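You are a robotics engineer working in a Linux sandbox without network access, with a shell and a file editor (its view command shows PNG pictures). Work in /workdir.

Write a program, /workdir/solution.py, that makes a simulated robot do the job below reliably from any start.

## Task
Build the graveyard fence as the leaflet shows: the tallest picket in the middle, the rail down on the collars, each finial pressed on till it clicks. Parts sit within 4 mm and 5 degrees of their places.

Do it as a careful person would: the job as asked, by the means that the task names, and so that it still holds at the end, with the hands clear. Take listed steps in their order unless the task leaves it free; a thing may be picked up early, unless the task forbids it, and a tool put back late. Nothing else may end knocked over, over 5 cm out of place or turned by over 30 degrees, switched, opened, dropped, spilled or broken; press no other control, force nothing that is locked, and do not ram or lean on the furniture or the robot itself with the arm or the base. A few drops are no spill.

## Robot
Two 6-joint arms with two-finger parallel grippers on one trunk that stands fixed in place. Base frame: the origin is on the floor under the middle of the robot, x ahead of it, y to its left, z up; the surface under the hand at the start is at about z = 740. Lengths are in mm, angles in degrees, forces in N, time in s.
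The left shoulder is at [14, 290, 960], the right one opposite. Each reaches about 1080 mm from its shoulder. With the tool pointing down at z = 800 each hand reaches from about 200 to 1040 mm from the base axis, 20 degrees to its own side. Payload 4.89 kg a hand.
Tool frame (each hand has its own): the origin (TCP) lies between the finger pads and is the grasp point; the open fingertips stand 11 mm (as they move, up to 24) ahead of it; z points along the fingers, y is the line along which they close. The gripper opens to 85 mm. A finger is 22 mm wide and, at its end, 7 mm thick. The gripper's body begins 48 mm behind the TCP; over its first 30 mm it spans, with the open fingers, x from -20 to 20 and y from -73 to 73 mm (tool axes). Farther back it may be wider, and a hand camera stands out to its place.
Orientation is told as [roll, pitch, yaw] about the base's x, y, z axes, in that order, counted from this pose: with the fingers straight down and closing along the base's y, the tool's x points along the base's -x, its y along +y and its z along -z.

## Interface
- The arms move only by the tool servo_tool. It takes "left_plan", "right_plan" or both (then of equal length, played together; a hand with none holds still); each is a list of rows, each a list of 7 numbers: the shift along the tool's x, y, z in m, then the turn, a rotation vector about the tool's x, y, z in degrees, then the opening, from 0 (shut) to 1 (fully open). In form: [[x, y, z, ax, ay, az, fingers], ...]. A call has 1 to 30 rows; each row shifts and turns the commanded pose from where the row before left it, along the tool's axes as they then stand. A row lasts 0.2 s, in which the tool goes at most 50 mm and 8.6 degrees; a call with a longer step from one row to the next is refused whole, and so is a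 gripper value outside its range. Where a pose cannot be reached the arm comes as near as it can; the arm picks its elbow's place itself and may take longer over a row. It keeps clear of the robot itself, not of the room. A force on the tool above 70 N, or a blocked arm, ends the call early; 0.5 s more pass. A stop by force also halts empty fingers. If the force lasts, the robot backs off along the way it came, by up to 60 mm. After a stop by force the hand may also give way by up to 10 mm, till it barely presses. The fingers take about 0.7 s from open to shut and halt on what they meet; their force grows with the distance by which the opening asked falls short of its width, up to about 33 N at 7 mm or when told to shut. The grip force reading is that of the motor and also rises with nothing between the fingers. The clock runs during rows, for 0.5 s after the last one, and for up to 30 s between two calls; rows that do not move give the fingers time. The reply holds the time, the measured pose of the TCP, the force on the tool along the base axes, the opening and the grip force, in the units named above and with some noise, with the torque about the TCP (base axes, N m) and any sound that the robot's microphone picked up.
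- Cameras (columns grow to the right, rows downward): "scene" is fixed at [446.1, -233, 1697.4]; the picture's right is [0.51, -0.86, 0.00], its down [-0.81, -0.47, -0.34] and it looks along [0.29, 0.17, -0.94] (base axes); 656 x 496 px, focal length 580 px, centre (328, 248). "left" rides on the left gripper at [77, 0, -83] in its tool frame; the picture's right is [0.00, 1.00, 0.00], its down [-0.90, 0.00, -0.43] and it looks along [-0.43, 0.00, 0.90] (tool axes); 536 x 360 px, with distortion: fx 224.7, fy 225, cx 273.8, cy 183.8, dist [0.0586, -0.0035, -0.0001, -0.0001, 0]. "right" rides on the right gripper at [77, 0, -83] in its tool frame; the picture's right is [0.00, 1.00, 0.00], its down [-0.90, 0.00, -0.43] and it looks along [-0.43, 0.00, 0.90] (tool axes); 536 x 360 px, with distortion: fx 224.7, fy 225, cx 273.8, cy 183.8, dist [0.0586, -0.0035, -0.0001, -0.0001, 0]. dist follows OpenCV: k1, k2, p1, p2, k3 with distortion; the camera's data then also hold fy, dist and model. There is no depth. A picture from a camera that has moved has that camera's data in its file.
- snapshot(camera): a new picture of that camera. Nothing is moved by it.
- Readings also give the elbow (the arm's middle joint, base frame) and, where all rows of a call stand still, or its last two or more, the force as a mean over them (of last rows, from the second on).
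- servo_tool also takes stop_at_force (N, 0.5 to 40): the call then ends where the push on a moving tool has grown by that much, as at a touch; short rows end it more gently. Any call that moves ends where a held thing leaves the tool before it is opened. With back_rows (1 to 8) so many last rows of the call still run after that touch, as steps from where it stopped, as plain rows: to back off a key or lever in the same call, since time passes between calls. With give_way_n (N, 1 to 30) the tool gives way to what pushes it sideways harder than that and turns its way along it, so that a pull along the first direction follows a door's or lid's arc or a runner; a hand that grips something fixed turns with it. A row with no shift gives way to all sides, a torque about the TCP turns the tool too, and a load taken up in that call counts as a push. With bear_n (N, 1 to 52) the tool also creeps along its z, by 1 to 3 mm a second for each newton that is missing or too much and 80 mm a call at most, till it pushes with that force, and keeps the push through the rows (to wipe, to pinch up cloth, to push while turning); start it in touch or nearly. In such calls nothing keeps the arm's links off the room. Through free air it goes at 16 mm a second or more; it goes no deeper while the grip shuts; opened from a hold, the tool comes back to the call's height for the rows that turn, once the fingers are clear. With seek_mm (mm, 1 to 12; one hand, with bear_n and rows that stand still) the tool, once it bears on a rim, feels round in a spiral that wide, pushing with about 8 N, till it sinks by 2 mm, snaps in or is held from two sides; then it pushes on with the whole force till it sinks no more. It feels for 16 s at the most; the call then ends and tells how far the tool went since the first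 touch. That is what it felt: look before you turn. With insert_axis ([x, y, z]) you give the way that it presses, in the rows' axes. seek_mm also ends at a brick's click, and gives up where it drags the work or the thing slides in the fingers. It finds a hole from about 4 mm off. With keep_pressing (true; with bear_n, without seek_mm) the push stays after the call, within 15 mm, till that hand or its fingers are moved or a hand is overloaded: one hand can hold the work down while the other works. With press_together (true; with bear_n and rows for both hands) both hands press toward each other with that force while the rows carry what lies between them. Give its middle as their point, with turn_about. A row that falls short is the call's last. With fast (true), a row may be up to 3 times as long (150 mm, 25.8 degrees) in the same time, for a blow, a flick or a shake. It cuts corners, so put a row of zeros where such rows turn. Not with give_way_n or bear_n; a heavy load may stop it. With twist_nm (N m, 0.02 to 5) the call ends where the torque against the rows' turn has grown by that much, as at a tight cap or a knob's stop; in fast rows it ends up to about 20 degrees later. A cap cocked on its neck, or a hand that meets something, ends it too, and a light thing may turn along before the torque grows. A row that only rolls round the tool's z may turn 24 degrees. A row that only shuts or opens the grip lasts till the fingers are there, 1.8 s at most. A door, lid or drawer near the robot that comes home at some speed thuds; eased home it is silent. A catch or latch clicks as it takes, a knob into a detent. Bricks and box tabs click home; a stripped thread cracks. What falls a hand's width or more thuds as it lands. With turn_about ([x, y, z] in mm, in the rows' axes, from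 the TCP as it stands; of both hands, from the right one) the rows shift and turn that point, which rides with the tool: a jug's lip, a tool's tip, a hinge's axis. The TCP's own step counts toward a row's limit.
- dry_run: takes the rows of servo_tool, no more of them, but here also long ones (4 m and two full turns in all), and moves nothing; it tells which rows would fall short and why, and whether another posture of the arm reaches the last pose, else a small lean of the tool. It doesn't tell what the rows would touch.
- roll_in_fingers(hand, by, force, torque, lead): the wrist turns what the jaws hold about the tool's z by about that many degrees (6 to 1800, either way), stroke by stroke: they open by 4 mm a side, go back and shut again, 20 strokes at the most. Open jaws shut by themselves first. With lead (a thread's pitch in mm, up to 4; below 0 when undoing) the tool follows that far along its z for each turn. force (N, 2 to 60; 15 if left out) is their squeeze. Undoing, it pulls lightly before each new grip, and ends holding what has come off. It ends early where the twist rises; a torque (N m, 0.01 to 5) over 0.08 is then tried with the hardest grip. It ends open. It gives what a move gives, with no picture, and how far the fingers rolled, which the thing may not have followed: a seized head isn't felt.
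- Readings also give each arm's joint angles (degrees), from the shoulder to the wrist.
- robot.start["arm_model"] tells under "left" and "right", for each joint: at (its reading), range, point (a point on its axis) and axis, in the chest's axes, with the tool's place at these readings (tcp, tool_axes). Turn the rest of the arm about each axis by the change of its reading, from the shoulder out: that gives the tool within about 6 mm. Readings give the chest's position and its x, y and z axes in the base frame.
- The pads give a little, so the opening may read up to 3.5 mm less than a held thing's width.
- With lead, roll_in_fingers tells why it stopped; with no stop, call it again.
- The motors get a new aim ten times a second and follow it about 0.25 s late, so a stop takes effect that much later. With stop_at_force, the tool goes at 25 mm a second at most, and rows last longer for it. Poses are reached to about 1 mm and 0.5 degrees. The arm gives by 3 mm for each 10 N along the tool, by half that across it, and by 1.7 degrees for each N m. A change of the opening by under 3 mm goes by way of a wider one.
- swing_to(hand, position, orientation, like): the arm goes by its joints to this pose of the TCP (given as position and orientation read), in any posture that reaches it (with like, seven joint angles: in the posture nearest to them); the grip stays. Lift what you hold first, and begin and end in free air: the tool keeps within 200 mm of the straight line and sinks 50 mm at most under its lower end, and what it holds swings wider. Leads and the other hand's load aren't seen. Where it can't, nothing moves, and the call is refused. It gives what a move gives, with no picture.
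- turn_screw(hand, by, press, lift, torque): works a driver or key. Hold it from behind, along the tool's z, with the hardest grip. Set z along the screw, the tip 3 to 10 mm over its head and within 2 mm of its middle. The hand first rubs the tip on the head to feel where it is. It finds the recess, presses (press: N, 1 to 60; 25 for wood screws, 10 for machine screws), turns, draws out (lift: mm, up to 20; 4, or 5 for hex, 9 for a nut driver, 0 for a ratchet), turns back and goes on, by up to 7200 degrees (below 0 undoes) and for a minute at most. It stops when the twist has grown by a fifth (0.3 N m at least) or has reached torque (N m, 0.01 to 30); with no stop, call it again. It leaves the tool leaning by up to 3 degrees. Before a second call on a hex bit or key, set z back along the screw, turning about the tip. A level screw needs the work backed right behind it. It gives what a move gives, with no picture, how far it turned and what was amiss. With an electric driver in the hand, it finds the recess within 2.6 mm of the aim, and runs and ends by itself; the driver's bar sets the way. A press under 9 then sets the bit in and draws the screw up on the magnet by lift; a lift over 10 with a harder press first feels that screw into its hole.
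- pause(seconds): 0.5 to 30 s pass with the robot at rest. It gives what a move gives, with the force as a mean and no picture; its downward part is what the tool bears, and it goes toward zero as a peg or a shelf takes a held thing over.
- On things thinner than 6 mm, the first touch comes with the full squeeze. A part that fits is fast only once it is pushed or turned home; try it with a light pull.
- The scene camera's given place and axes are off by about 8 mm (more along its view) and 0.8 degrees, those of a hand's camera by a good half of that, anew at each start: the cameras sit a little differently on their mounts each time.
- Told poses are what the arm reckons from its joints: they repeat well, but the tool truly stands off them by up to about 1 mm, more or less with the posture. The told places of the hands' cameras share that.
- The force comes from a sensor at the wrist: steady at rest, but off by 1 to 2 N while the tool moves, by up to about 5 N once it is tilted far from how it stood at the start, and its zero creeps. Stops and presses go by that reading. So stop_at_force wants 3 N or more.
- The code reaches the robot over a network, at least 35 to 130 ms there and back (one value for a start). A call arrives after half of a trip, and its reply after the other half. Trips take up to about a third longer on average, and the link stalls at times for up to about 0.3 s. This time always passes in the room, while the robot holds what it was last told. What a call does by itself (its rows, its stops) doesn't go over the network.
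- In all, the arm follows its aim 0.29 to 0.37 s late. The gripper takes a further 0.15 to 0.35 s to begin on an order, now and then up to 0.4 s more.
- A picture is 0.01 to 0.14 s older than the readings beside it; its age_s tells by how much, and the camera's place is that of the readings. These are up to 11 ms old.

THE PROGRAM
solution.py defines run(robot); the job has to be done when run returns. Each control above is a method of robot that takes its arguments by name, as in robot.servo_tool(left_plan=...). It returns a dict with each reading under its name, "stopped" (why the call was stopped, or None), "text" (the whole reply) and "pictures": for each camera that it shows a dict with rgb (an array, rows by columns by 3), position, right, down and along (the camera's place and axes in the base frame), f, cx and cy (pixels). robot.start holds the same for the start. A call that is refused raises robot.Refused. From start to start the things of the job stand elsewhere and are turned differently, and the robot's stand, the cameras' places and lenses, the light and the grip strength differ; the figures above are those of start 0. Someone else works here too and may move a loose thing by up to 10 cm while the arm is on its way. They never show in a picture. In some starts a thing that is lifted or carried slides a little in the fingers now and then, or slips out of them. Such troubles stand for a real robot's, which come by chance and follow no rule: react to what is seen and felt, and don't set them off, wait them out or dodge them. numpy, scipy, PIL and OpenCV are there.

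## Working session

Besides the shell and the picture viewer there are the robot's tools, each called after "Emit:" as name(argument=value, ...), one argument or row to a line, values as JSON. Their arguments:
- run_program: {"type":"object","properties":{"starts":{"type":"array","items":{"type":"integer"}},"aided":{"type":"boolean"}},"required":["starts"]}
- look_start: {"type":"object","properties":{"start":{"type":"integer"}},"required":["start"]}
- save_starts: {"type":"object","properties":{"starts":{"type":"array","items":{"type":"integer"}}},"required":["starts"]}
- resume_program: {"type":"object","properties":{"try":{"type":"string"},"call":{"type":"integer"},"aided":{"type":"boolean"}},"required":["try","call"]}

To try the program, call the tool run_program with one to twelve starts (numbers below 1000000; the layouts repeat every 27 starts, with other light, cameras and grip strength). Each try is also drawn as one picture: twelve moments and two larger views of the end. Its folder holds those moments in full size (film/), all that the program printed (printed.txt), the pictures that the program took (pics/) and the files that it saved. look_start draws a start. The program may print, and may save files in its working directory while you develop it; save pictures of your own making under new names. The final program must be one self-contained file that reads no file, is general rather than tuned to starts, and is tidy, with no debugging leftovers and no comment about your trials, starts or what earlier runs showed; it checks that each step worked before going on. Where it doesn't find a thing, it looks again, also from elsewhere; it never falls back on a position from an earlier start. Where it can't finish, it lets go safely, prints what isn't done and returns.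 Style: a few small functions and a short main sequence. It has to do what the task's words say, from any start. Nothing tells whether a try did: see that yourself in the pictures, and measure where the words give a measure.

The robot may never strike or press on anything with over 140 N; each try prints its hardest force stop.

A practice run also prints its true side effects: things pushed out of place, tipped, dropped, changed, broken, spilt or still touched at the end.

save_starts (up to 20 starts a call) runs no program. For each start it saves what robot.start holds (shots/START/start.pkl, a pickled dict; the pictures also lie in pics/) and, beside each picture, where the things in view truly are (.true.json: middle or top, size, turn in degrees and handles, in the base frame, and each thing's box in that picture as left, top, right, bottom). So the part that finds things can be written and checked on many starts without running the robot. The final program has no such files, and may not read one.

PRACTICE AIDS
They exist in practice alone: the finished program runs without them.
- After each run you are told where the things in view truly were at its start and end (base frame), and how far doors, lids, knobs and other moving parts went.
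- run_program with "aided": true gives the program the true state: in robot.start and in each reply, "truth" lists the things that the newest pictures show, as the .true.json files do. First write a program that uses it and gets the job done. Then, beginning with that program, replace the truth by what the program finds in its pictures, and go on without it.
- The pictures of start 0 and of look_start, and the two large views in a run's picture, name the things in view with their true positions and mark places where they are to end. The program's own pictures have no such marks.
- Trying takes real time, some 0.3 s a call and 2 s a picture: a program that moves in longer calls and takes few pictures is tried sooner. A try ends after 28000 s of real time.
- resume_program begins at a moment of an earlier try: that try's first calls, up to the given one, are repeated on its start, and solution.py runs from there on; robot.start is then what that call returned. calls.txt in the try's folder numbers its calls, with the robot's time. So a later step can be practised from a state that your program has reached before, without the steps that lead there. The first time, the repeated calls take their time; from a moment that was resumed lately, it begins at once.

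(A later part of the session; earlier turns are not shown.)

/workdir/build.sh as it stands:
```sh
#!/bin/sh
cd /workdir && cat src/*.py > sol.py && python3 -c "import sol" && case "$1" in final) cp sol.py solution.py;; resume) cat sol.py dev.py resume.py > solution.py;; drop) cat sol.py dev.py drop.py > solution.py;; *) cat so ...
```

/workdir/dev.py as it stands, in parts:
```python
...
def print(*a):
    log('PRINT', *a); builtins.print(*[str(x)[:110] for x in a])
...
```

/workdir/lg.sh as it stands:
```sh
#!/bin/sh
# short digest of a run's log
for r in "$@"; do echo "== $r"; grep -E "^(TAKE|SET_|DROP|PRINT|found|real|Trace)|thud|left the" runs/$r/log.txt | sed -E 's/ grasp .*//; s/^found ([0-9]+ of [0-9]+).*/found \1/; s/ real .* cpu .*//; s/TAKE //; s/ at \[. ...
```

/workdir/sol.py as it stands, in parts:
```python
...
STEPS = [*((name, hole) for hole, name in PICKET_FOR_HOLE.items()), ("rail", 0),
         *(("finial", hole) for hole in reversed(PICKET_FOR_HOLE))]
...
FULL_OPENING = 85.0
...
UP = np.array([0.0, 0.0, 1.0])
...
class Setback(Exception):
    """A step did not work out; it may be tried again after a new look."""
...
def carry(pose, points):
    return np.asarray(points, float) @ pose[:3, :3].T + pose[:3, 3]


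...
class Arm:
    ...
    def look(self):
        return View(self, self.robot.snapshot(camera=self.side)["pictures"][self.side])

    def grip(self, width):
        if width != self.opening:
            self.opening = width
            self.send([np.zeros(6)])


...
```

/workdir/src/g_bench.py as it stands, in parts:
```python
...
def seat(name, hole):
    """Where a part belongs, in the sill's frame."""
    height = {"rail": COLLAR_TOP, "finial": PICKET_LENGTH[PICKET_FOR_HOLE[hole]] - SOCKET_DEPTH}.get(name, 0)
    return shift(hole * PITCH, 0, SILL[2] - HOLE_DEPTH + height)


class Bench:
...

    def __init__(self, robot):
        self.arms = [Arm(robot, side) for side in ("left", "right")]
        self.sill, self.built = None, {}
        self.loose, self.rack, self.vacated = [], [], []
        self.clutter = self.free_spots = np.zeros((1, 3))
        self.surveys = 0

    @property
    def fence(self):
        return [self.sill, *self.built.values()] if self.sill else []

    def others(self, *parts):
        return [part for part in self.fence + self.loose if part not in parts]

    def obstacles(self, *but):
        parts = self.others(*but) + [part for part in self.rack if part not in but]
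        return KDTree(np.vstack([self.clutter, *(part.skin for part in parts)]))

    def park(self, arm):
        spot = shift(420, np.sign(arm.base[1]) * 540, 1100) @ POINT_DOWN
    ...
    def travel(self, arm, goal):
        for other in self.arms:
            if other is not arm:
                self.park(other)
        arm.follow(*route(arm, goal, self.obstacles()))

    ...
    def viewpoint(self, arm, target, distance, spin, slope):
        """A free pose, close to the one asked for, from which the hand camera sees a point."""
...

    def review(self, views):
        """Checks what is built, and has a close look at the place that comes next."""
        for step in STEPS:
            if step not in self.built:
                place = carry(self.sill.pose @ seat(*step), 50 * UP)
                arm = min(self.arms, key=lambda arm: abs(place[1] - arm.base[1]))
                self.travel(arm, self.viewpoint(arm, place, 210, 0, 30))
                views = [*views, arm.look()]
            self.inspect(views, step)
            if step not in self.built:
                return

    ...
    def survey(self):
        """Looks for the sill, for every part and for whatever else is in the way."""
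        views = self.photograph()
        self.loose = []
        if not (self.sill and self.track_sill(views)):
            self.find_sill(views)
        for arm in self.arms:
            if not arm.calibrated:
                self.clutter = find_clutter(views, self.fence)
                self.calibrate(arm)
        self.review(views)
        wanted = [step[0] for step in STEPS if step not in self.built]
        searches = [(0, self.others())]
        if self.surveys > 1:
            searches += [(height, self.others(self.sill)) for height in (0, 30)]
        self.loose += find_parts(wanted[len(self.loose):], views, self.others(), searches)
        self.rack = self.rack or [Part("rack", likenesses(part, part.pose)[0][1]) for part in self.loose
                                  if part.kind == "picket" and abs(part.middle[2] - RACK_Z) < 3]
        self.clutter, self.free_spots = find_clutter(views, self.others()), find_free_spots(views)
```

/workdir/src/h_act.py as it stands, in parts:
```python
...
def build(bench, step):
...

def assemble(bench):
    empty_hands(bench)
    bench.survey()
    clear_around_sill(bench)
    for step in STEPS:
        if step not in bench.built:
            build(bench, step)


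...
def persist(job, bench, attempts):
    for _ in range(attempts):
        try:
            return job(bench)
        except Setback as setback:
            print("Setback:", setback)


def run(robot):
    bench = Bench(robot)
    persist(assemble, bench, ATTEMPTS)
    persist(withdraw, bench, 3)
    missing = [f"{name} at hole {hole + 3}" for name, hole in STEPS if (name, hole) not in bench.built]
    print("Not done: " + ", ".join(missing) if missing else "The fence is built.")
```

View /workdir/v/m.png

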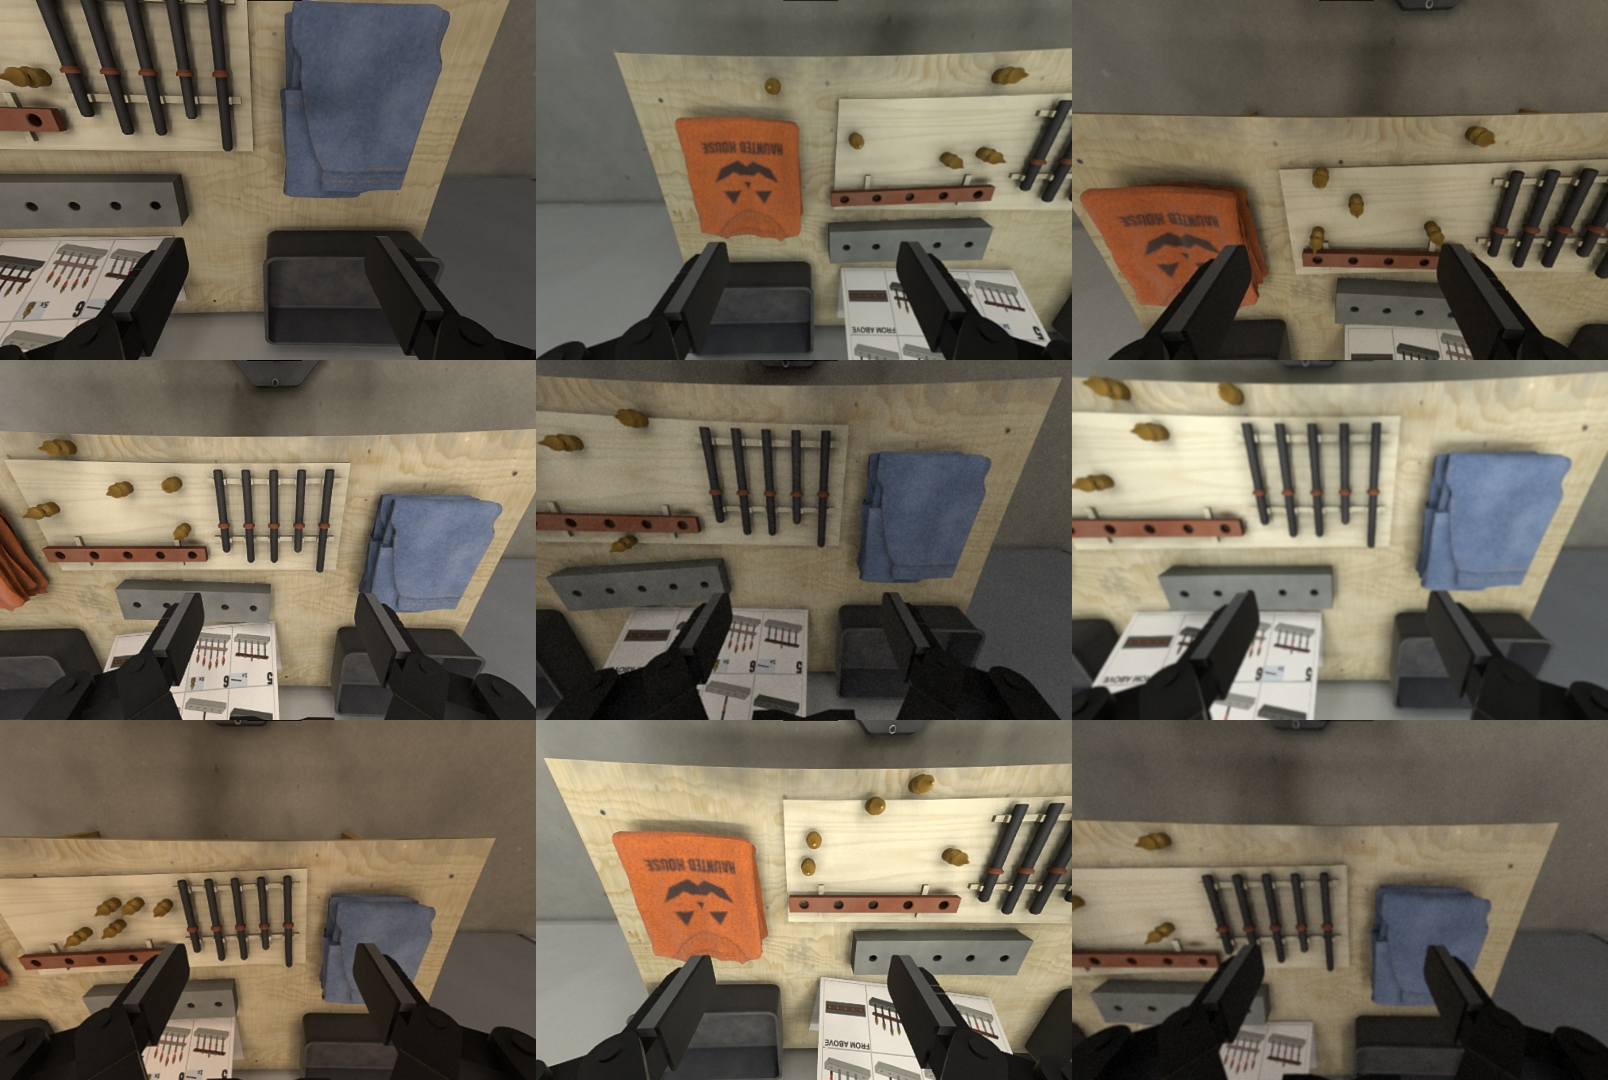

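```bash
cd /workdir && python3 - <<'E'
s=open('src/g_bench.py').read()
s=s.replace('''    def review(self, views):
        """Checks what is built, and has a close look at the place that comes next."""
        for step in STEPS:
            if step not in self.built:
                place = carry(self.sill.pose @ seat(*step), 50 * UP)
                arm = min(self.arms, key=lambda arm: abs(place[1] - arm.base[1]))
                self.travel(arm, self.viewpoint(arm, place, 210, 0, 30))
                views = [*views, arm.look()]
''','''    def look_at(self, step, distance, slope):
        place = carry(self.sill.pose @ seat(*step), 50 * UP)
        arm = min(self.arms, key=lambda arm: abs(place[1] - arm.base[1]))
        self.travel(arm, self.viewpoint(arm, place, distance, 0, slope))
        arm.grip(FULL_OPENING)
        return arm.look()

    def review(self, views):
        """Checks what is built, and has a close look at the place that comes next."""
        for step in STEPS:
            if step not in self.built:
                views = [*views, self.look_at(step, 210, 30)]
''')
s=s.replace('''    def others(self, *parts):''','''    @property
    def missing(self):
        return [step for step in STEPS if step not in self.built]

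    def others(self, *parts):''')
s=s.replace('''        wanted = [step[0] for step in STEPS if step not in self.built]
''','''        wanted = [name for name, _ in self.missing]
''')
open('src/g_bench.py','w').write(s)
s=open('src/h_act.py').read()
s=s.replace('''    for step in STEPS:
        if step not in bench.built:
            build(bench, step)

''','''    for step in bench.missing:
        build(bench, step)
    stand_back(bench)

''')
s=s.replace('''def assemble(bench):''','''def stand_back(bench):
    """Takes the hands well clear and looks the whole fence over."""
    bench.review([bench.look_at(("rail", 0), 260, 50)])
    if bench.missing:
        raise Setback("the fence does not stand as it was built")


def assemble(bench):''')
s=s.replace('''    persist(withdraw, bench, 3)
    missing = [f"{name} at hole {hole + 3}" for name, hole in STEPS if (name, hole) not in bench.built]
    print("Not done: " + ", ".join(missing) if missing else "The fence is built.")
''','''    if bench.missing:
        persist(withdraw, bench, 3)
        print("Not done:", ", ".join(f"{name} at hole {hole + 3}" for name, hole in bench.missing))
    else:
        print("The fence is built.")
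''')
open('src/h_act.py','w').write(s)
E
./build.sh; cat t13.py; timeout 500 python3 t13.py 0 5 2>&1 | tail -12
```

```text
"""kinematic dry run of the whole job: t13.py STARTS [seed]"""
from t8 import *
import sys, lay, os
class KR:
    Refused=KeyError
    def __init__(s,st):
        s.start=pickle.load(open(f'shots/{st}/start.pkl','rb')); s.r={k:v for k,v in s.start.items() if k!='pictures'}; s.rows=0
        s.T={h:shift(*s.r[h+'_position'])@turn('xyz',*s.r[h+'_orientation'])@POINT_DOWN for h in('left','right')}
    def servo_tool(s,left_plan=None,right_plan=None,**o):
        h='left' if left_plan else 'right'; arm=s.bench.arms[h=='right']
        for r in left_plan or right_plan:
            assert np.linalg.norm(r[:3])<.0501 and np.linalg.norm(r[3:6])<8.61
            s.T[h]=s.T[h]@nudge(np.r_[np.array(r[:3])*1000,r[3:6]]); s.rows+=1
        stop=None
        if o.get('stop_at_force')==4: s.T[h]=raised(s.T[h],17); stop='as was asked'
        s.r[h+'_position']=s.T[h][:3,3].tolist(); s.r[h+'_orientation']=Rotation.from_matrix((s.T[h]@POINT_DOWN)[:3,:3]).as_euler('xyz',degrees=True).tolist()
        s.r[h+'_grip_width']=r[6]*85 if r[6] else arm.held_width
        return dict(s.r,stopped=stop,heard='snap')
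def views_of(st):
    if st in STARTS+[10,12]:
        M=pickle.load(open('v/mounts.pkl','rb')); arms,V,T=load(st)
        for side in arms: arms[side].mount=M.get((st,side),arms[side].mount)
        return [v for v in V if v.name=='survey']
    import glob
    R=rec(sorted(glob.glob(f'runs/*_start{st}/rec.pkl'))[-1].split('/')[1]); return [view(R,i,[r for r in R if r['side']==R[i]['side']][-1]['mount']) for i in range(7)]
def world(st):
    P=[Part(*tpose(t)) for t in lay.truth(st) if tpose(t)[0]]
    f=f'v/world{st}.pkl'
    if not os.path.exists(f):
        S=views_of(st); sill=[p for p in P if p.name=='sill']; found=find_parts([s[0] for s in STEPS],S,sill,[(0,sill)])
        pickle.dump(([(p.name,p.pose) for p in sill+found],find_clutter(S,sill+found),find_free_spots(S)),open(f,'wb'))
    P,c,fr=pickle.load(open(f,'rb')); return [Part(*p) for p in P],c,fr
class V: pass
def dry(st,disturb=None,say=print):
    P,clutter,free=world(st); R=KR(st); out=[]; n=[0]
    def survey(b):
        R.bench=b; n[0]+=1
        if n[0]>3: raise StopIteration
        if b.sill: return
        b.sill=P[0]; b.loose=P[1:]; b.clutter,b.free_spots=clutter,free
        if b.sill.pose[1,0]<0: b.sill.pose=b.sill.pose@turn('z',180)
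        for p in b.loose:
            if p.kind=='picket': b.rack.append(Part('rack',likenesses(p,p.pose)[0][1]))
        if disturb: disturb(b,out)
    def inspect(b,views,s):
        b.built[s]=Part(s[0],b.sill.pose@seat(*s))
    old=dict(vars(sol)),dict(vars(Bench)),Arm.look
    Bench.survey,Bench.inspect,Bench.track_sill,Bench.lean=survey,inspect,lambda *a:True,lambda *a:np.zeros(2)
    Arm.look=lambda a:None; sol.confirm=sol.check_hold=lambda *a:None
    take0=sol.take
    def take(b,p): out.append('%s%s%.1fL%d'%(p.part.name[0],p.arm.side[0].upper(),p.cost,np.degrees(np.arccos(-p.grasp.pose[2,2]))+.5)); take0(b,p)
    sd0=sol.set_down
    def sd(b,a,p): out.append('down%s'%p[:2,3].round().astype(int).tolist()); sd0(b,a,p)
    sol.take,sol.set_down,sol.print=take,sd,lambda *a:out.append('<'+' '.join(map(str,a))[:70]+'>')
    t0=time.time()
    try: sol.run(R)
    except StopIteration: pass
    finally:
        for k in('take','set_down','confirm','check_hold'): setattr(sol,k,old[0][k])
        for k in('survey','inspect','track_sill','lean'): setattr(Bench,k,old[1][k])
        Arm.look=old[2]
    say(st,' '.join(out),'rows',R.rows,'%.0fs'%(time.time()-t0)); return out
if __name__=='__main__':
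    for st in sys.argv[1:]: dry(int(st))
0 tL0.7L58 mR3.1L66 mL0.9L58 sR4.3L66 sL0.5L58 rR5.0L4 fR0.6L25 fR0.8L25 fR1.0L25 fR0.7L25 fR0.6L25 <The fence is built.> rows 1024 21s
5 fR7.0L96 down[529, -120] tL0.6L58 mL0.6L58 mR1.3L58 sL0.2L50 sR1.2L58 rL1.2L4 fL0.6L25 fR0.6L25 fL0.7L25 fR0.6L25 fR2.3L62 <The fence is built.> rows 1233 11s
```

Emit:
run_program(
  starts=[59,202,253,240,249,252,243,251,213,228],
  aided=true,
)

```text
start 59: the program ran to its end; ended at 645 s after 291 calls; force stops 0; side effects: none; picture: runs/021_start59/film.png
truly, at the start (base frame, mm): fence sill middle [814.0, 119.0, 760.0], turned 87.0 degrees; short picket middle [581.0, 195.0, 765.0], turned -90.0 degrees; medium picket middle [593.0, 95.0, 765.0], turned -90.0 degrees; tall picket middle [606.0, 245.0, 765.0], turned -90.0 degrees; medium picket middle [593.0, 145.0, 765.0], turned -90.0 degrees; short picket middle [581.0, 45.0, 765.0], turned -90.0 degrees; fence rail middle [669.0, -159.0, 764.0], turned -90.0 degrees; finial middle [461.0, -76.0, 768.0], turned -169.0 degrees; finial middle [814.0, -165.0, 768.0], turned -174.0 degrees; finial middle [779.0, -85.0, 752.0], turned -62.0 degrees; finial middle [508.0, -222.0, 777.0], turned 45.0 degrees; finial middle [578.0, -54.0, 777.0], turned 93.0 degrees; blue jeans middle [670.0, 428.0, 804.0], its own corners (two of the hem, then the upper outer ends) [[626.0, 343.0, 807.0], [602.0, 365.0, 808.0], [765.0, 410.0, 812.0], [763.0, 397.0, 819.0]], the middle of its top edge [771.0, 519.0, 809.0], 25% lying open; folded blue jeans middle [661.0, 429.0, 779.0], turned -89.0 degrees; folded blue jeans middle [667.0, 439.0, 753.0], turned -91.0 degrees; parts board middle [604.0, -20.0, 752.0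], turned -90.0 degrees
truly, at the end (base frame, mm): fence sill middle [814.0, 119.0, 760.0], turned 87.0 degrees; short picket middle [808.0, -13.0, 831.0], turned -99.0 degrees; medium picket middle [817.0, 185.0, 844.0], turned -87.0 degrees; tall picket middle [814.0, 119.0, 856.0], turned -86.0 degrees; medium picket middle [811.0, 53.0, 844.0], turned -99.0 degrees; short picket middle [820.0, 251.0, 831.0], turned -86.0 degrees; fence rail middle [814.0, 119.0, 864.0], turned -93.0 degrees; finial middle [820.0, 251.0, 926.0], turned -140.0 degrees; finial middle [817.0, 185.0, 951.0], turned -159.0 degrees; finial middle [811.0, 53.0, 951.0], turned -135.0 degrees; finial middle [808.0, -13.0, 926.0], turned 64.0 degrees; finial middle [814.0, 119.0, 976.0], turned 37.0 degrees; orange t-shirt middle [651.0, -472.0, 793.0], its own corners (two of the hem, then the upper outer ends) [[772.0, -451.0, 795.0], [768.0, -516.0, 790.0], [681.0, -543.0, 791.0], [686.0, -400.0, 793.0]], the middle of its top edge [777.0, -472.0, 789.0], 27% lying open; blue jeans middle [670.0, 428.0, 804.0], its own corners (two of the hem, then the upper outer ends) [[626.0, 343.0, 807.0], [602.0, 365.0, 808.0], [765.0, 410.0, 812.0], [763.0, 397.0, 819.0]], the middle of its top edge [771.0, 519.0, 809.0], 25% lying open; parts board middle [604.0, -20.0, 752.0], turned -90.0 degrees; folded blue jeans middle [661.0, 429.0, 779.0], turned -89.0 degrees
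Setback: stopped in row 16 (left hand): the held thing left the tool; the commanded pose is now the measured one
The fence is built.

start 202: the program ran to its end; ended at 446 s after 234 calls; force stops 0; side effects: none; picture: runs/021_start202/film.png
truly, at the start (base frame, mm): fence sill middle [814.0, -12.0, 760.0], turned -90.0 degrees; short picket middle [588.0, 202.0, 765.0], turned -90.0 degrees; medium picket middle [599.0, 102.0, 765.0], turned -90.0 degrees; tall picket middle [613.0, 252.0, 765.0], turned -90.0 degrees; medium picket middle [600.0, 152.0, 765.0], turned -90.0 degrees; short picket middle [587.0, 52.0, 765.0], turned -90.0 degrees; fence rail middle [674.0, -153.0, 764.0], turned -90.0 degrees; finial middle [597.0, -68.0, 777.0], turned -73.0 degrees; finial middle [500.0, -9.0, 777.0], turned 143.0 degrees; finial middle [619.0, -3.0, 777.0], turned 79.0 degrees; finial middle [558.0, -266.0, 777.0], turned -167.0 degrees; finial middle [722.0, -225.0, 777.0], turned 78.0 degrees; blue jeans middle [670.0, 429.0, 804.0], its own corners (two of the hem, then the upper outer ends) [[626.0, 343.0, 807.0], [602.0, 366.0, 808.0], [765.0, 410.0, 812.0], [763.0, 397.0, 819.0]], the middle of its top edge [771.0, 519.0, 809.0], 25% lying open; folded blue jeans middle [661.0, 429.0, 779.0], turned -89.0 degrees; orange t-shirt middle [652.0, -471.0, 793.0], its own corners (two of the hem, then the upper outer ends) [[772.0, -451.0, 795.0], [768.0, -516.0, 790.0], [681.0, -542.0, 791.0], [686.0, -400.0, 793.0]], the middle of its top edge [777.0, -472.0, 789.0], 27% lying open; folded blue jeans middle [667.0, 439.0, 753.0], turned -91.0 degrees
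truly, at the end (base frame, mm): fence sill middle [814.0, -12.0, 760.0], turned -90.0 degrees; short picket middle [813.0, -144.0, 831.0], turned -95.0 degrees; medium picket middle [814.0, 54.0, 844.0], turned -109.0 degrees; tall picket middle [814.0, -12.0, 857.0], turned -120.0 degrees; medium picket middle [814.0, -78.0, 844.0], turned -96.0 degrees; short picket middle [815.0, 120.0, 831.0], turned -83.0 degrees; fence rail middle [814.0, -12.0, 864.0], turned -90.0 degrees; finial middle [815.0, 120.0, 926.0], turned -55.0 degrees; finial middle [814.0, -78.0, 951.0], turned 126.0 degrees; finial middle [815.0, -12.0, 976.0], turned 52.0 degrees; finial middle [813.0, -144.0, 926.0], turned -147.0 degrees; finial middle [814.0, 54.0, 951.0], turned 98.0 degrees; parts board middle [610.0, -13.0, 752.0], turned -90.0 degrees; blue jeans middle [670.0, 429.0, 804.0], its own corners (two of the hem, then the upper outer ends) [[626.0, 343.0, 807.0], [602.0, 366.0, 808.0], [765.0, 410.0, 812.0], [763.0, 397.0, 819.0]], the middle of its top edge [771.0, 519.0, 809.0], 25% lying open; folded blue jeans middle [661.0, 429.0, 779.0], turned -89.0 degrees; folded blue jeans middle [667.0, 439.0, 753.0], turned -91.0 degrees
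The fence is built.

start 253: the program ran to its end; ended at 492 s after 237 calls; force stops 0; side effects: none; picture: runs/021_start253/film.png
truly, at the start (base frame, mm): fence sill middle [866.0, -290.0, 760.0], turned -87.0 degrees; short picket middle [653.0, 68.0, 765.0], turned -90.0 degrees; medium picket middle [665.0, -32.0, 765.0], turned -90.0 degrees; tall picket middle [677.0, 118.0, 765.0], turned -90.0 degrees; medium picket middle [665.0, 18.0, 765.0], turned -90.0 degrees; short picket middle [653.0, -82.0, 765.0], turned -90.0 degrees; fence rail middle [748.0, -300.0, 764.0], turned -87.0 degrees; finial middle [671.0, -237.0, 777.0], turned -21.0 degrees; finial middle [531.0, -183.0, 768.0], turned 86.0 degrees; finial middle [662.0, -172.0, 777.0], turned -16.0 degrees; finial middle [631.0, -418.0, 777.0], turned -73.0 degrees; finial middle [540.0, -566.0, 768.0], turned -19.0 degrees; orange t-shirt middle [702.0, -621.0, 793.0], its own corners (two of the hem, then the upper outer ends) [[822.0, -601.0, 795.0], [818.0, -666.0, 790.0], [731.0, -692.0, 791.0], [736.0, -550.0, 793.0]], the middle of its top edge [827.0, -622.0, 789.0], 27% lying open; parts board middle [676.0, -147.0, 752.0], turned -90.0 degrees; blue jeans middle [720.0, 279.0, 804.0], its own corners (two of the hem, then the upper outer ends) [[676.0, 193.0, 807.0], [652.0, 216.0, 808.0], [815.0, 260.0, 812.0], [813.0, 247.0, 819.0]], the middle of its top edge [821.0, 369.0, 809.0], 25% lying open; folded orange t-shirt middle [711.0, -628.0, 771.0], turned -89.0 degrees
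truly, at the end (base frame, mm): fence sill middle [866.0, -290.0, 760.0], turned -87.0 degrees; short picket middle [860.0, -158.0, 831.0], turned -118.0 degrees; medium picket middle [869.0, -356.0, 844.0], turned -94.0 degrees; tall picket middle [866.0, -289.0, 857.0], turned -129.0 degrees; medium picket middle [863.0, -224.0, 844.0], turned -130.0 degrees; short picket middle [872.0, -421.0, 831.0], turned -94.0 degrees; fence rail middle [866.0, -290.0, 864.0], turned 92.0 degrees; finial middle [863.0, -224.0, 951.0], turned -10.0 degrees; finial middle [869.0, -355.0, 951.0], turned 60.0 degrees; finial middle [867.0, -290.0, 976.0], turned -29.0 degrees; finial middle [860.0, -158.0, 926.0], turned -36.0 degrees; finial middle [872.0, -421.0, 926.0], turned 2.0 degrees; parts board middle [676.0, -147.0, 752.0], turned -90.0 degrees; orange t-shirt middle [702.0, -621.0, 793.0], its own corners (two of the hem, then the upper outer ends) [[822.0, -601.0, 795.0], [818.0, -666.0, 790.0], [731.0, -692.0, 791.0], [736.0, -550.0, 793.0]], the middle of its top edge [827.0, -622.0, 789.0], 27% lying open
The fence is built.

start 240: the program ran to its end; ended at 477 s after 237 calls; force stops 0; side effects: none; picture: runs/021_start240/film.png
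truly, at the start (base frame, mm): fence sill middle [878.0, -163.0, 760.0], turned 86.0 degrees; short picket middle [654.0, 102.0, 765.0], turned -88.0 degrees; medium picket middle [669.0, 2.0, 765.0], turned -88.0 degrees; tall picket middle [677.0, 153.0, 765.0], turned -88.0 degrees; medium picket middle [668.0, 52.0, 765.0], turned -88.0 degrees; short picket middle [658.0, -48.0, 765.0], turned -88.0 degrees; fence rail middle [752.0, -232.0, 764.0], turned -92.0 degrees; finial middle [582.0, -351.0, 777.0], turned 178.0 degrees; finial middle [632.0, -295.0, 777.0], turned -110.0 degrees; finial middle [687.0, -158.0, 777.0], turned -103.0 degrees; finial middle [699.0, -363.0, 777.0], turned -124.0 degrees; finial middle [522.0, -117.0, 768.0], turned -65.0 degrees; parts board middle [683.0, -112.0, 752.0], turned -88.0 degrees; orange t-shirt middle [701.0, -572.0, 793.0], its own corners (two of the hem, then the upper outer ends) [[822.0, -551.0, 795.0], [818.0, -616.0, 790.0], [731.0, -643.0, 791.0], [736.0, -500.0, 793.0]], the middle of its top edge [827.0, -572.0, 789.0], 27% lying open; blue jeans middle [720.0, 328.0, 804.0], its own corners (two of the hem, then the upper outer ends) [[676.0, 243.0, 807.0], [652.0, 265.0, 808.0], [815.0, 310.0, 812.0], [813.0, 297.0, 819.0]], the middle of its top edge [821.0, 419.0, 809.0], 25% lying open; folded orange t-shirt middle [711.0, -578.0, 771.0], turned -89.0 degrees
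truly, at the end (base frame, mm): fence sill middle [878.0, -163.0, 760.0], turned 86.0 degrees; short picket middle [887.0, -31.0, 831.0], turned -113.0 degrees; medium picket middle [873.0, -229.0, 844.0], turned -87.0 degrees; tall picket middle [878.0, -163.0, 857.0], turned -124.0 degrees; medium picket middle [882.0, -97.0, 844.0], turned -124.0 degrees; short picket middle [868.0, -295.0, 831.0], turned -100.0 degrees; fence rail middle [878.0, -163.0, 864.0], turned 86.0 degrees; finial middle [887.0, -31.0, 926.0], turned -153.0 degrees; finial middle [882.0, -98.0, 951.0], turned -94.0 degrees; finial middle [873.0, -229.0, 951.0], turned -99.0 degrees; finial middle [868.0, -295.0, 926.0], turned -110.0 degrees; finial middle [878.0, -163.0, 976.0], turned -75.0 degrees; parts board middle [683.0, -112.0, 752.0], turned -88.0 degrees
The fence is built.

start 249: the program ran to its end; ended at 580 s after 298 calls; force stops 0; side effects: none; picture: runs/021_start249/film.png
truly, at the start (base frame, mm): fence sill middle [768.0, -271.0, 760.0], turned -86.0 degrees; short picket middle [541.0, 65.0, 765.0], turned -91.0 degrees; medium picket middle [552.0, -35.0, 765.0], turned -91.0 degrees; tall picket middle [567.0, 114.0, 765.0], turned -91.0 degrees; medium picket middle [553.0, 15.0, 765.0], turned -91.0 degrees; short picket middle [539.0, -85.0, 765.0], turned -91.0 degrees; fence rail middle [623.0, -291.0, 764.0], turned -91.0 degrees; finial middle [448.0, -190.0, 777.0], turned 27.0 degrees; finial middle [486.0, -307.0, 777.0], turned 41.0 degrees; finial middle [666.0, -279.0, 777.0], turned -179.0 degrees; finial middle [510.0, -399.0, 777.0], turned 27.0 degrees; finial middle [439.0, -565.0, 768.0], turned -155.0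 degrees; orange t-shirt middle [602.0, -621.0, 793.0], its own corners (two of the hem, then the upper outer ends) [[722.0, -601.0, 795.0], [718.0, -666.0, 790.0], [631.0, -692.0, 791.0], [636.0, -550.0, 793.0]], the middle of its top edge [727.0, -622.0, 789.0], 27% lying open; folded orange t-shirt middle [611.0, -628.0, 771.0], turned -89.0 degrees; folded orange t-shirt middle [620.0, -623.0, 750.0], turned -91.0 degrees; blue jeans middle [620.0, 279.0, 804.0], its own corners (two of the hem, then the upper outer ends) [[576.0, 193.0, 807.0], [552.0, 216.0, 808.0], [715.0, 260.0, 812.0], [713.0, 247.0, 819.0]], the middle of its top edge [721.0, 369.0, 809.0], 25% lying open
truly, at the end (base frame, mm): fence sill middle [768.0, -271.0, 760.0], turned -86.0 degrees; short picket middle [759.0, -139.0, 831.0], turned -80.0 degrees; medium picket middle [773.0, -337.0, 844.0], turned -91.0 degrees; tall picket middle [768.0, -271.0, 857.0], turned -129.0 degrees; medium picket middle [764.0, -205.0, 844.0], turned -92.0 degrees; short picket middle [777.0, -403.0, 831.0], turned -91.0 degrees; fence rail middle [768.0, -271.0, 864.0], turned -86.0 degrees; finial middle [773.0, -337.0, 951.0], turned 38.0 degrees; finial middle [764.0, -205.0, 951.0], turned 88.0 degrees; finial middle [759.0, -139.0, 926.0], turned -156.0 degrees; finial middle [777.0, -403.0, 926.0], turned 29.0 degrees; finial middle [768.0, -271.0, 976.0], turned -133.0 degrees; parts board middle [561.0, -151.0, 752.0], turned -91.0 degrees; blue jeans middle [620.0, 279.0, 804.0], its own corners (two of the hem, then the upper outer ends) [[576.0, 193.0, 807.0], [552.0, 216.0, 808.0], [715.0, 260.0, 812.0], [713.0, 247.0, 819.0]], the middle of its top edge [721.0, 369.0, 809.0], 25% lying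 open; orange t-shirt middle [602.0, -621.0, 793.0], its own corners (two of the hem, then the upper outer ends) [[722.0, -601.0, 795.0], [718.0, -666.0, 790.0], [631.0, -692.0, 791.0], [636.0, -550.0, 793.0]], the middle of its top edge [727.0, -622.0, 789.0], 27% lying open
Setback: stopped in row 10 (right hand): the held thing left the tool; the commanded pose is now the measured one
Setback: the finial is no longer where it was
The fence is built.

start 252: the program ran to its end; ended at 471 s after 238 calls; force stops 0; side effects: none; picture: runs/021_start252/film.png
truly, at the start (base frame, mm): fence sill middle [760.0, -54.0, 760.0], turned -90.0 degrees; short picket middle [531.0, 145.0, 765.0], turned -90.0 degrees; medium picket middle [543.0, 45.0, 765.0], turned -90.0 degrees; tall picket middle [556.0, 195.0, 765.0], turned -90.0 degrees; medium picket middle [543.0, 95.0, 765.0], turned -90.0 degrees; short picket middle [531.0, -5.0, 765.0], turned -90.0 degrees; fence rail middle [619.0, -209.0, 764.0], turned -90.0 degrees; finial middle [480.0, -317.0, 777.0], turned 93.0 degrees; finial middle [539.0, -263.0, 777.0], turned 90.0 degrees; finial middle [410.0, -187.0, 768.0], turned 141.0 degrees; finial middle [463.0, -146.0, 777.0], turned 75.0 degrees; finial middle [412.0, -21.0, 768.0], turned 108.0 degrees; orange t-shirt middle [601.0, -522.0, 793.0], its own corners (two of the hem, then the upper outer ends) [[722.0, -501.0, 795.0], [718.0, -566.0, 790.0], [631.0, -593.0, 791.0], [636.0, -450.0, 793.0]], the middle of its top edge [727.0, -522.0, 789.0], 27% lying open; folded orange t-shirt middle [611.0, -528.0, 771.0], turned -89.0 degrees; blue jeans middle [620.0, 378.0, 804.0], its own corners (two of the hem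, then the upper outer ends) [[576.0, 293.0, 807.0], [552.0, 315.0, 808.0], [715.0, 360.0, 812.0], [713.0, 347.0, 819.0]], the middle of its top edge [721.0, 469.0, 809.0], 25% lying open; folded orange t-shirt middle [619.0, -523.0, 750.0], turned -91.0 degrees
truly, at the end (base frame, mm): fence sill middle [760.0, -54.0, 760.0], turned -90.0 degrees; short picket middle [758.0, -186.0, 831.0], turned -97.0 degrees; medium picket middle [759.0, -120.0, 844.0], turned -73.0 degrees; tall picket middle [759.0, -54.0, 857.0], turned -121.0 degrees; medium picket middle [760.0, 11.0, 844.0], turned -109.0 degrees; short picket middle [760.0, 78.0, 831.0], turned -85.0 degrees; fence rail middle [759.0, -54.0, 864.0], turned -90.0 degrees; finial middle [759.0, -120.0, 951.0], turned 160.0 degrees; finial middle [760.0, 78.0, 926.0], turned 108.0 degrees; finial middle [759.0, -54.0, 976.0], turned 170.0 degrees; finial middle [758.0, -186.0, 926.0], turned 93.0 degrees; finial middle [760.0, 11.0, 951.0], turned 90.0 degrees; parts board middle [554.0, -70.0, 752.0], turned -90.0 degrees; blue jeans middle [620.0, 378.0, 804.0], its own corners (two of the hem, then the upper outer ends) [[576.0, 293.0, 807.0], [552.0, 315.0, 808.0], [715.0, 360.0, 812.0], [713.0, 347.0, 819.0]], the middle of its top edge [721.0, 469.0, 809.0], 25% lying open; folded blue jeans middle [611.0, 379.0, 779.0], turned -89.0 degrees; folded blue jeans middle [617.0, 389.0, 753.0], turned -91.0 degrees
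The fence is built.

start 243: the program ran to its end; ended at 670 s after 308 calls; force stops 0; side effects: none; picture: runs/021_start243/film.png
truly, at the start (base frame, mm): fence sill middle [928.0, -131.0, 760.0], turned -88.0 degrees; short picket middle [690.0, 113.0, 765.0], turned -88.0 degrees; medium picket middle [707.0, 13.0, 765.0], turned -88.0 degrees; tall picket middle [713.0, 164.0, 765.0], turned -88.0 degrees; medium picket middle [705.0, 63.0, 765.0], turned -88.0 degrees; short picket middle [697.0, -37.0, 765.0], turned -88.0 degrees; fence rail middle [794.0, -237.0, 764.0], turned -88.0 degrees; finial middle [667.0, -185.0, 777.0], turned -165.0 degrees; finial middle [716.0, -189.0, 777.0], turned -102.0 degrees; finial middle [735.0, -263.0, 777.0], turned 19.0 degrees; finial middle [670.0, -84.0, 777.0], turned 165.0 degrees; finial middle [666.0, -140.0, 777.0], turned 78.0 degrees; parts board middle [723.0, -101.0, 752.0], turned -88.0 degrees; orange t-shirt middle [751.0, -572.0, 793.0], its own corners (two of the hem, then the upper outer ends) [[872.0, -551.0, 795.0], [868.0, -616.0, 790.0], [781.0, -643.0, 791.0], [786.0, -500.0, 793.0]], the middle of its top edge [877.0, -572.0, 789.0], 27% lying open; folded orange t-shirt middle [761.0, -578.0, 771.0], turned -89.0 degrees; blue jeans middle [770.0, 328.0, 804.0], its own corners (two of the hem, then the upper outer ends) [[726.0, 243.0, 807.0], [702.0, 265.0, 808.0], [865.0, 310.0, 812.0], [863.0, 297.0, 819.0]], the middle of its top edge [871.0, 419.0, 809.0], 25% lying open
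truly, at the end (base frame, mm): fence sill middle [928.0, -131.0, 760.0], turned -88.0 degrees; short picket middle [923.0, 0.0, 831.0], turned -93.0 degrees; medium picket middle [931.0, -197.0, 844.0], turned -69.0 degrees; tall picket middle [927.0, -132.0, 857.0], turned -117.0 degrees; medium picket middle [926.0, -65.0, 844.0], turned -118.0 degrees; short picket middle [933.0, -263.0, 831.0], turned -106.0 degrees; fence rail middle [928.0, -131.0, 864.0], turned -88.0 degrees; finial middle [926.0, -65.0, 951.0], turned 144.0 degrees; finial middle [933.0, -263.0, 926.0], turned -105.0 degrees; finial middle [923.0, 0.0, 926.0], turned 41.0 degrees; finial middle [926.0, -132.0, 976.0], turned -61.0 degrees; finial middle [931.0, -198.0, 951.0], turned 39.0 degrees; parts board middle [723.0, -101.0, 752.0], turned -88.0 degrees; leaflet middle [1112.0, -172.0, 873.0], turned -86.0 degrees
Setback: stopped in row 14 (right hand): the held thing left the tool; the commanded pose is now the measured one
Setback: the finial is no longer where it was
The fence is built.

start 251: the program ran to its end; ended at 465 s after 243 calls; force stops 0; side effects: none; picture: runs/021_start251/film.png
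truly, at the start (base frame, mm): fence sill middle [737.0, -65.0, 760.0], turned -89.0 degrees; short picket middle [531.0, 145.0, 765.0], turned -90.0 degrees; medium picket middle [543.0, 45.0, 765.0], turned -90.0 degrees; tall picket middle [556.0, 195.0, 765.0], turned -90.0 degrees; medium picket middle [543.0, 95.0, 765.0], turned -90.0 degrees; short picket middle [531.0, -5.0, 765.0], turned -90.0 degrees; fence rail middle [619.0, -209.0, 764.0], turned -90.0 degrees; finial middle [418.0, -161.0, 768.0], turned 27.0 degrees; finial middle [528.0, -82.0, 777.0], turned -56.0 degrees; finial middle [499.0, -324.0, 777.0], turned 55.0 degrees; finial middle [447.0, -229.0, 777.0], turned -157.0 degrees; finial middle [545.0, -333.0, 777.0], turned 171.0 degrees; blue jeans middle [620.0, 378.0, 804.0], its own corners (two of the hem, then the upper outer ends) [[576.0, 293.0, 807.0], [552.0, 315.0, 808.0], [715.0, 360.0, 812.0], [713.0, 347.0, 819.0]], the middle of its top edge [721.0, 469.0, 809.0], 25% lying open; folded blue jeans middle [611.0, 379.0, 779.0], turned -89.0 degrees; orange t-shirt middle [601.0, -522.0, 793.0], its own corners (two of the hem, then the upper outer ends) [[722.0, -501.0, 795.0], [718.0, -566.0, 790.0], [631.0, -593.0, 791.0], [636.0, -450.0, 793.0]], the middle of its top edge [727.0, -522.0, 789.0], 27% lying open; folded blue jeans middle [617.0, 389.0, 753.0], turned -91.0 degrees
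truly, at the end (base frame, mm): fence sill middle [737.0, -65.0, 760.0], turned -89.0 degrees; short picket middle [739.0, -197.0, 831.0], turned -94.0 degrees; medium picket middle [735.0, 1.0, 844.0], turned -106.0 degrees; tall picket middle [737.0, -65.0, 856.0], turned -119.0 degrees; medium picket middle [738.0, -131.0, 844.0], turned -94.0 degrees; short picket middle [735.0, 67.0, 831.0], turned -95.0 degrees; fence rail middle [736.0, -65.0, 864.0], turned -89.0 degrees; finial middle [738.0, -131.0, 951.0], turned 72.0 degrees; finial middle [735.0, 67.0, 926.0], turned -61.0 degrees; finial middle [735.0, 1.0, 951.0], turned 110.0 degrees; finial middle [737.0, -65.0, 976.0], turned -101.0 degrees; finial middle [739.0, -197.0, 926.0], turned -156.0 degrees; parts board middle [554.0, -70.0, 752.0], turned -90.0 degrees; blue jeans middle [620.0, 378.0, 804.0], its own corners (two of the hem, then the upper outer ends) [[576.0, 293.0, 807.0], [552.0, 315.0, 808.0], [715.0, 360.0, 812.0], [713.0, 347.0, 819.0]], the middle of its top edge [721.0, 469.0, 809.0], 25% lying open; folded blue jeans middle [611.0, 379.0, 779.0], turned -89.0 degrees; folded blue jeans middle [617.0, 389.0, 753.0], turned -91.0 degrees
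The fence is built.

start 213: the program ran to its end; ended at 498 s after 243 calls; force stops 0; side effects: none; picture: runs/021_start213/film.png
truly, at the start (base frame, mm): fence sill middle [878.0, -163.0, 760.0], turned 86.0 degrees; short picket middle [654.0, 102.0, 765.0], turned -88.0 degrees; medium picket middle [669.0, 3.0, 765.0], turned -88.0 degrees; tall picket middle [677.0, 153.0, 765.0], turned -88.0 degrees; medium picket middle [668.0, 53.0, 765.0], turned -88.0 degrees; short picket middle [658.0, -48.0, 765.0], turned -88.0 degrees; fence rail middle [752.0, -232.0, 764.0], turned -92.0 degrees; finial middle [582.0, -351.0, 777.0], turned 178.0 degrees; finial middle [632.0, -294.0, 777.0], turned -110.0 degrees; finial middle [687.0, -158.0, 777.0], turned -103.0 degrees; finial middle [699.0, -363.0, 777.0], turned -124.0 degrees; finial middle [522.0, -117.0, 768.0], turned -65.0 degrees; orange t-shirt middle [702.0, -571.0, 793.0], its own corners (two of the hem, then the upper outer ends) [[822.0, -551.0, 795.0], [818.0, -616.0, 790.0], [731.0, -642.0, 791.0], [736.0, -500.0, 793.0]], the middle of its top edge [827.0, -572.0, 789.0], 27% lying open; folded orange t-shirt middle [711.0, -578.0, 771.0], turned -89.0 degrees; folded orange t-shirt middle [720.0, -573.0, 750.0], turned -91.0 degrees; blue jeans middle [720.0, 329.0, 804.0], its own corners (two of the hem, then the upper outer ends) [[676.0, 243.0, 807.0], [652.0, 266.0, 808.0], [815.0, 310.0, 812.0], [813.0, 297.0, 819.0]], the middle of its top edge [821.0, 419.0, 809.0], 25% lying open
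truly, at the end (base frame, mm): fence sill middle [878.0, -163.0, 760.0], turned 86.0 degrees; short picket middle [887.0, -31.0, 831.0], turned -101.0 degrees; medium picket middle [873.0, -229.0, 844.0], turned -101.0 degrees; tall picket middle [877.0, -163.0, 857.0], turned -125.0 degrees; medium picket middle [883.0, -97.0, 844.0], turned -124.0 degrees; short picket middle [869.0, -294.0, 831.0], turned -101.0 degrees; fence rail middle [877.0, -163.0, 864.0], turned 86.0 degrees; finial middle [869.0, -294.0, 926.0], turned -167.0 degrees; finial middle [883.0, -97.0, 951.0], turned -95.0 degrees; finial middle [873.0, -229.0, 951.0], turned -100.0 degrees; finial middle [887.0, -31.0, 926.0], turned -96.0 degrees; finial middle [877.0, -163.0, 976.0], turned -74.0 degrees; parts board middle [683.0, -112.0, 752.0], turned -88.0 degrees
The fence is built.

start 228: the program ran to its end; ended at 446 s after 237 calls; force stops 0; side effects: none; picture: runs/021_start228/film.png
truly, at the start (base frame, mm): fence sill middle [788.0, -236.0, 760.0], turned -87.0 degrees; short picket middle [568.0, 122.0, 765.0], turned -89.0 degrees; medium picket middle [582.0, 22.0, 765.0], turned -89.0 degrees; tall picket middle [592.0, 172.0, 765.0], turned -89.0 degrees; medium picket middle [581.0, 72.0, 765.0], turned -89.0 degrees; short picket middle [570.0, -28.0, 765.0], turned -89.0 degrees; fence rail middle [669.0, -262.0, 764.0], turned 81.0 degrees; finial middle [593.0, -142.0, 777.0], turned -94.0 degrees; finial middle [541.0, -110.0, 777.0], turned 72.0 degrees; finial middle [538.0, -392.0, 777.0], turned -153.0 degrees; finial middle [507.0, -264.0, 777.0], turned -89.0 degrees; finial middle [485.0, -158.0, 777.0], turned -150.0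 degrees; orange t-shirt middle [652.0, -571.0, 793.0], its own corners (two of the hem, then the upper outer ends) [[772.0, -551.0, 795.0], [768.0, -616.0, 790.0], [681.0, -642.0, 791.0], [686.0, -500.0, 793.0]], the middle of its top edge [777.0, -572.0, 789.0], 27% lying open; parts board middle [594.0, -93.0, 752.0], turned -89.0 degrees; blue jeans middle [670.0, 329.0, 804.0], its own corners (two of the hem, then the upper outer ends) [[626.0, 243.0, 807.0], [602.0, 266.0, 808.0], [765.0, 310.0, 812.0], [763.0, 297.0, 819.0]], the middle of its top edge [771.0, 419.0, 809.0], 25% lying open; folded orange t-shirt middle [661.0, -578.0, 771.0], turned -89.0 degrees
truly, at the end (base frame, mm): fence sill middle [788.0, -236.0, 760.0], turned -87.0 degrees; short picket middle [782.0, -104.0, 831.0], turned -118.0 degrees; medium picket middle [791.0, -301.0, 844.0], turned -93.0 degrees; tall picket middle [788.0, -236.0, 856.0], turned -130.0 degrees; medium picket middle [785.0, -170.0, 844.0], turned -94.0 degrees; short picket middle [794.0, -367.0, 831.0], turned -93.0 degrees; fence rail middle [788.0, -236.0, 864.0], turned 93.0 degrees; finial middle [785.0, -170.0, 951.0], turned -85.0 degrees; finial middle [794.0, -367.0, 926.0], turned 46.0 degrees; finial middle [791.0, -301.0, 951.0], turned -121.0 degrees; finial middle [788.0, -236.0, 976.0], turned -55.0 degrees; finial middle [782.0, -104.0, 926.0], turned -141.0 degrees; parts board middle [594.0, -93.0, 752.0], turned -89.0 degrees; orange t-shirt middle [652.0, -571.0, 793.0], its own corners (two of the hem, then the upper outer ends) [[772.0, -551.0, 795.0], [768.0, -616.0, 790.0], [681.0, -642.0, 791.0], [686.0, -500.0, 793.0]], the middle of its top edge [777.0, -572.0, 789.0], 27% lying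 open; blue jeans middle [670.0, 329.0, 804.0], its own corners (two of the hem, then the upper outer ends) [[626.0, 243.0, 807.0], [602.0, 266.0, 808.0], [765.0, 310.0, 812.0], [763.0, 297.0, 819.0]], the middle of its top edge [771.0, 419.0, 809.0], 25% lying open
The fence is built.
```

```bash
cd /workdir; ./lg.sh 021_start59 021_start249 021_start243; for r in runs/021_*; do echo $r $(grep -E "^  fit" $r/log.txt | tail -11 | awk '{for(i=1;i<=NF;i++) if($i=="moved") printf "%s/%s ", $(i-2), $(i-1)}') $(grep ^mount $r/log.txt); done
```

```text
== 021_start59
found 1 of 1|found 11 of 11|SET_ASIDE finial|finial right cost 6.3 lean 96|SET_DOWN [ 529.2 -120.   763.8]|tall left cost 0.6 lean 58|medium left cost 0.6 lean 58|medium right cost 1.3 lean 58|short left cost 0.3 lean 50|short right cost 1.2 lean 58|rail left cost 1.2 lean 4|finial left cost 0.6 lean 25|   send 171 l 16  t394 [763.2 253.2 963.7] F [-0.4 -1.6 -1. ] w 0.0 thud stopped in row 16 (left hand): the held thing left the tool; the co|PRINT Setback: stopped in row 16 (left hand): the held thing left the tool; the commanded pose is now the measured one|found 5 of 5|finial left cost 0.6 lean 25|finial right cost 0.6 lean 25|finial left cost 0.7 lean 25|finial right cost 1.6 lean 62|finial right cost 3.0 lean 62|PRINT The fence is built.|real 963.0705468654633 cpu 75.444615076|
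descents 11 installs 12
== 021_start249
found 1 of 1|found 11 of 11|tall left cost 0.8 lean 58|medium right cost 1.2 lean 50|medium right cost 0.7 lean 58|short right cost 0.1 lean 50|short right cost 0.3 lean 50|rail right cost 1.4 lean 4|finial right cost 0.5 lean 25|finial right cost 0.6 lean 25|   send 181 r 13  t352 [ 668.2 -398.4  934.1] F [-0.1  0.2  0.7] w 0.0  stopped in row 10 (right hand): the held thing left the tool; the co|PRINT Setback: stopped in row 10 (right hand): the held thing left the tool; the commanded pose is now the measured one|found 4 of 4|finial right cost 0.5 lean 25|finial right cost 0.7 lean 25|finial right cost 0.7 lean 25|finial right cost 3.7 lean 25|PRINT Setback: the finial is no longer where it was|found 1 of 1|finial right cost 1.1 lean 0|PRINT The fence is built.|real 988.1633858680725 cpu 71.041587735|
descents 12 installs 12
== 021_start243
found 1 of 1|found 11 of 11|tall left cost 0.7 lean 58|medium right cost 3.1 lean 66|medium left cost 0.9 lean 58|short right cost 3.8 lean 58|short left cost 0.5 lean 58|rail right cost 3.7 lean 4|finial right cost 0.6 lean 25|finial right cost 0.8 lean 25|finial right cost 1.0 lean 25|finial right cost 0.7 lean 25|finial right cost 0.6 lean 25|   send 227 r 14  t474 [ 870.2 -134.5 1013.4] F [-1.  -0.1  1.3] w 0.0 thud stopped in row 14 (right hand): the held thing left the tool; th|PRINT Setback: stopped in row 14 (right hand): the held thing left the tool; the commanded pose is now the measured one|found 1 of 1|SET_ASIDE finial|finial right cost 13.0 lean 99|SET_DOWN [ 619.2 -102.   763.8]|finial right cost 4.8 lean 62|PRINT Setback: the finial is no longer where it was|found 1 of 1|finial right cost 9.6 lean 75|PRINT The fence is built.|real 1077.8684883117676 cpu 95.54001685|
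descents 11 installs 12
runs/021_start202 153/3 117/16 122/7 86/12 97/6 119/9 114/7 111/9 116/6 112/6 119/2 mount [ 0.6 -3.1 8.6 0.1 -0.2 0.5] mount [-1.6 -3.8 -2.7 -0.3 -0.2 0.3]
runs/021_start213 158/2 121/14 125/9 89/12 97/10 124/6 115/6 110/8 120/2 115/7 119/3 mount [ 0.4 0.8 -0.9 0. 0. -0.1] mount [ 0. 2.3 -0.5 -0.2 0.4 -0.4]
runs/021_start228 145/14 129/3 122/8 97/8 98/4 119/8 114/6 114/7 120/1 115/6 120/2 mount [ 1.2 -1.8 -8. -0.1 0.2 0.1] mount [-2.8 5.5 6.7 0.1 -0.6 0.3]
runs/021_start240 151/6 116/17 121/9 90/8 100/6 120/8 113/8 112/6 117/5 115/6 116/5 mount [-1.5 -3.8 -3.3 -0. 0.1 0. ] mount [ 0.5 -4.7 15. 0.1 0.2 0.2]
runs/021_start243 150/12 126/7 125/6 98/10 102/3 124/3 115/7 114/6 116/4 117/2 116/6 mount [2.1 2.3 2. 0.1 0.1 0.2] mount [-0.7 -1.4 1.6 -0.4 0.7 0.2]
runs/021_start249 146/15 121/14 126/6 96/11 100/4 127/3 117/5 114/7 118/3 118/4 115/6 mount [ 0.7 -5.4 -11.7 0.2 0.4 -0. ] mount [ 0.9 -0.9 0.2 -0.4 -0.1 -0.1]
runs/021_start251 153/4 126/11 124/6 74/11 98/7 126/3 122/1 114/4 116/5 112/8 117/5 mount [ 1.8 -3. -0.8 -0.1 -0.2 0. ] mount [ 2.3 -3.1 7.2 -0.5 0.8 -0.1]
runs/021_start252 149/7 119/12 122/8 65/8 97/7 122/6 116/6 114/5 109/14 117/1 117/4 mount [ 2. -1.9 2.4 -0.1 0. 0.6] mount [ 0.4 1. 10.9 -0.4 0.6 -0. ]
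runs/021_start253 150/10 124/11 128/7 102/7 104/3 128/3 118/4 117/4 118/2 111/10 117/5 mount [ 0.8 0.4 -0.1 0.3 0.3 0. ] mount [-1. -6. 3.4 0.2 0. 0.2]
runs/021_start59 147/7 124/3 120/10 99/3 94/6 122/5 115/4 113/8 112/7 118/5 118/5 mount [ 0.8 0.6 0.7 -0.3 0.2 0.3] mount [ 2.5 -3.8 -6.9 -0.4 -0.3 0.4]
```

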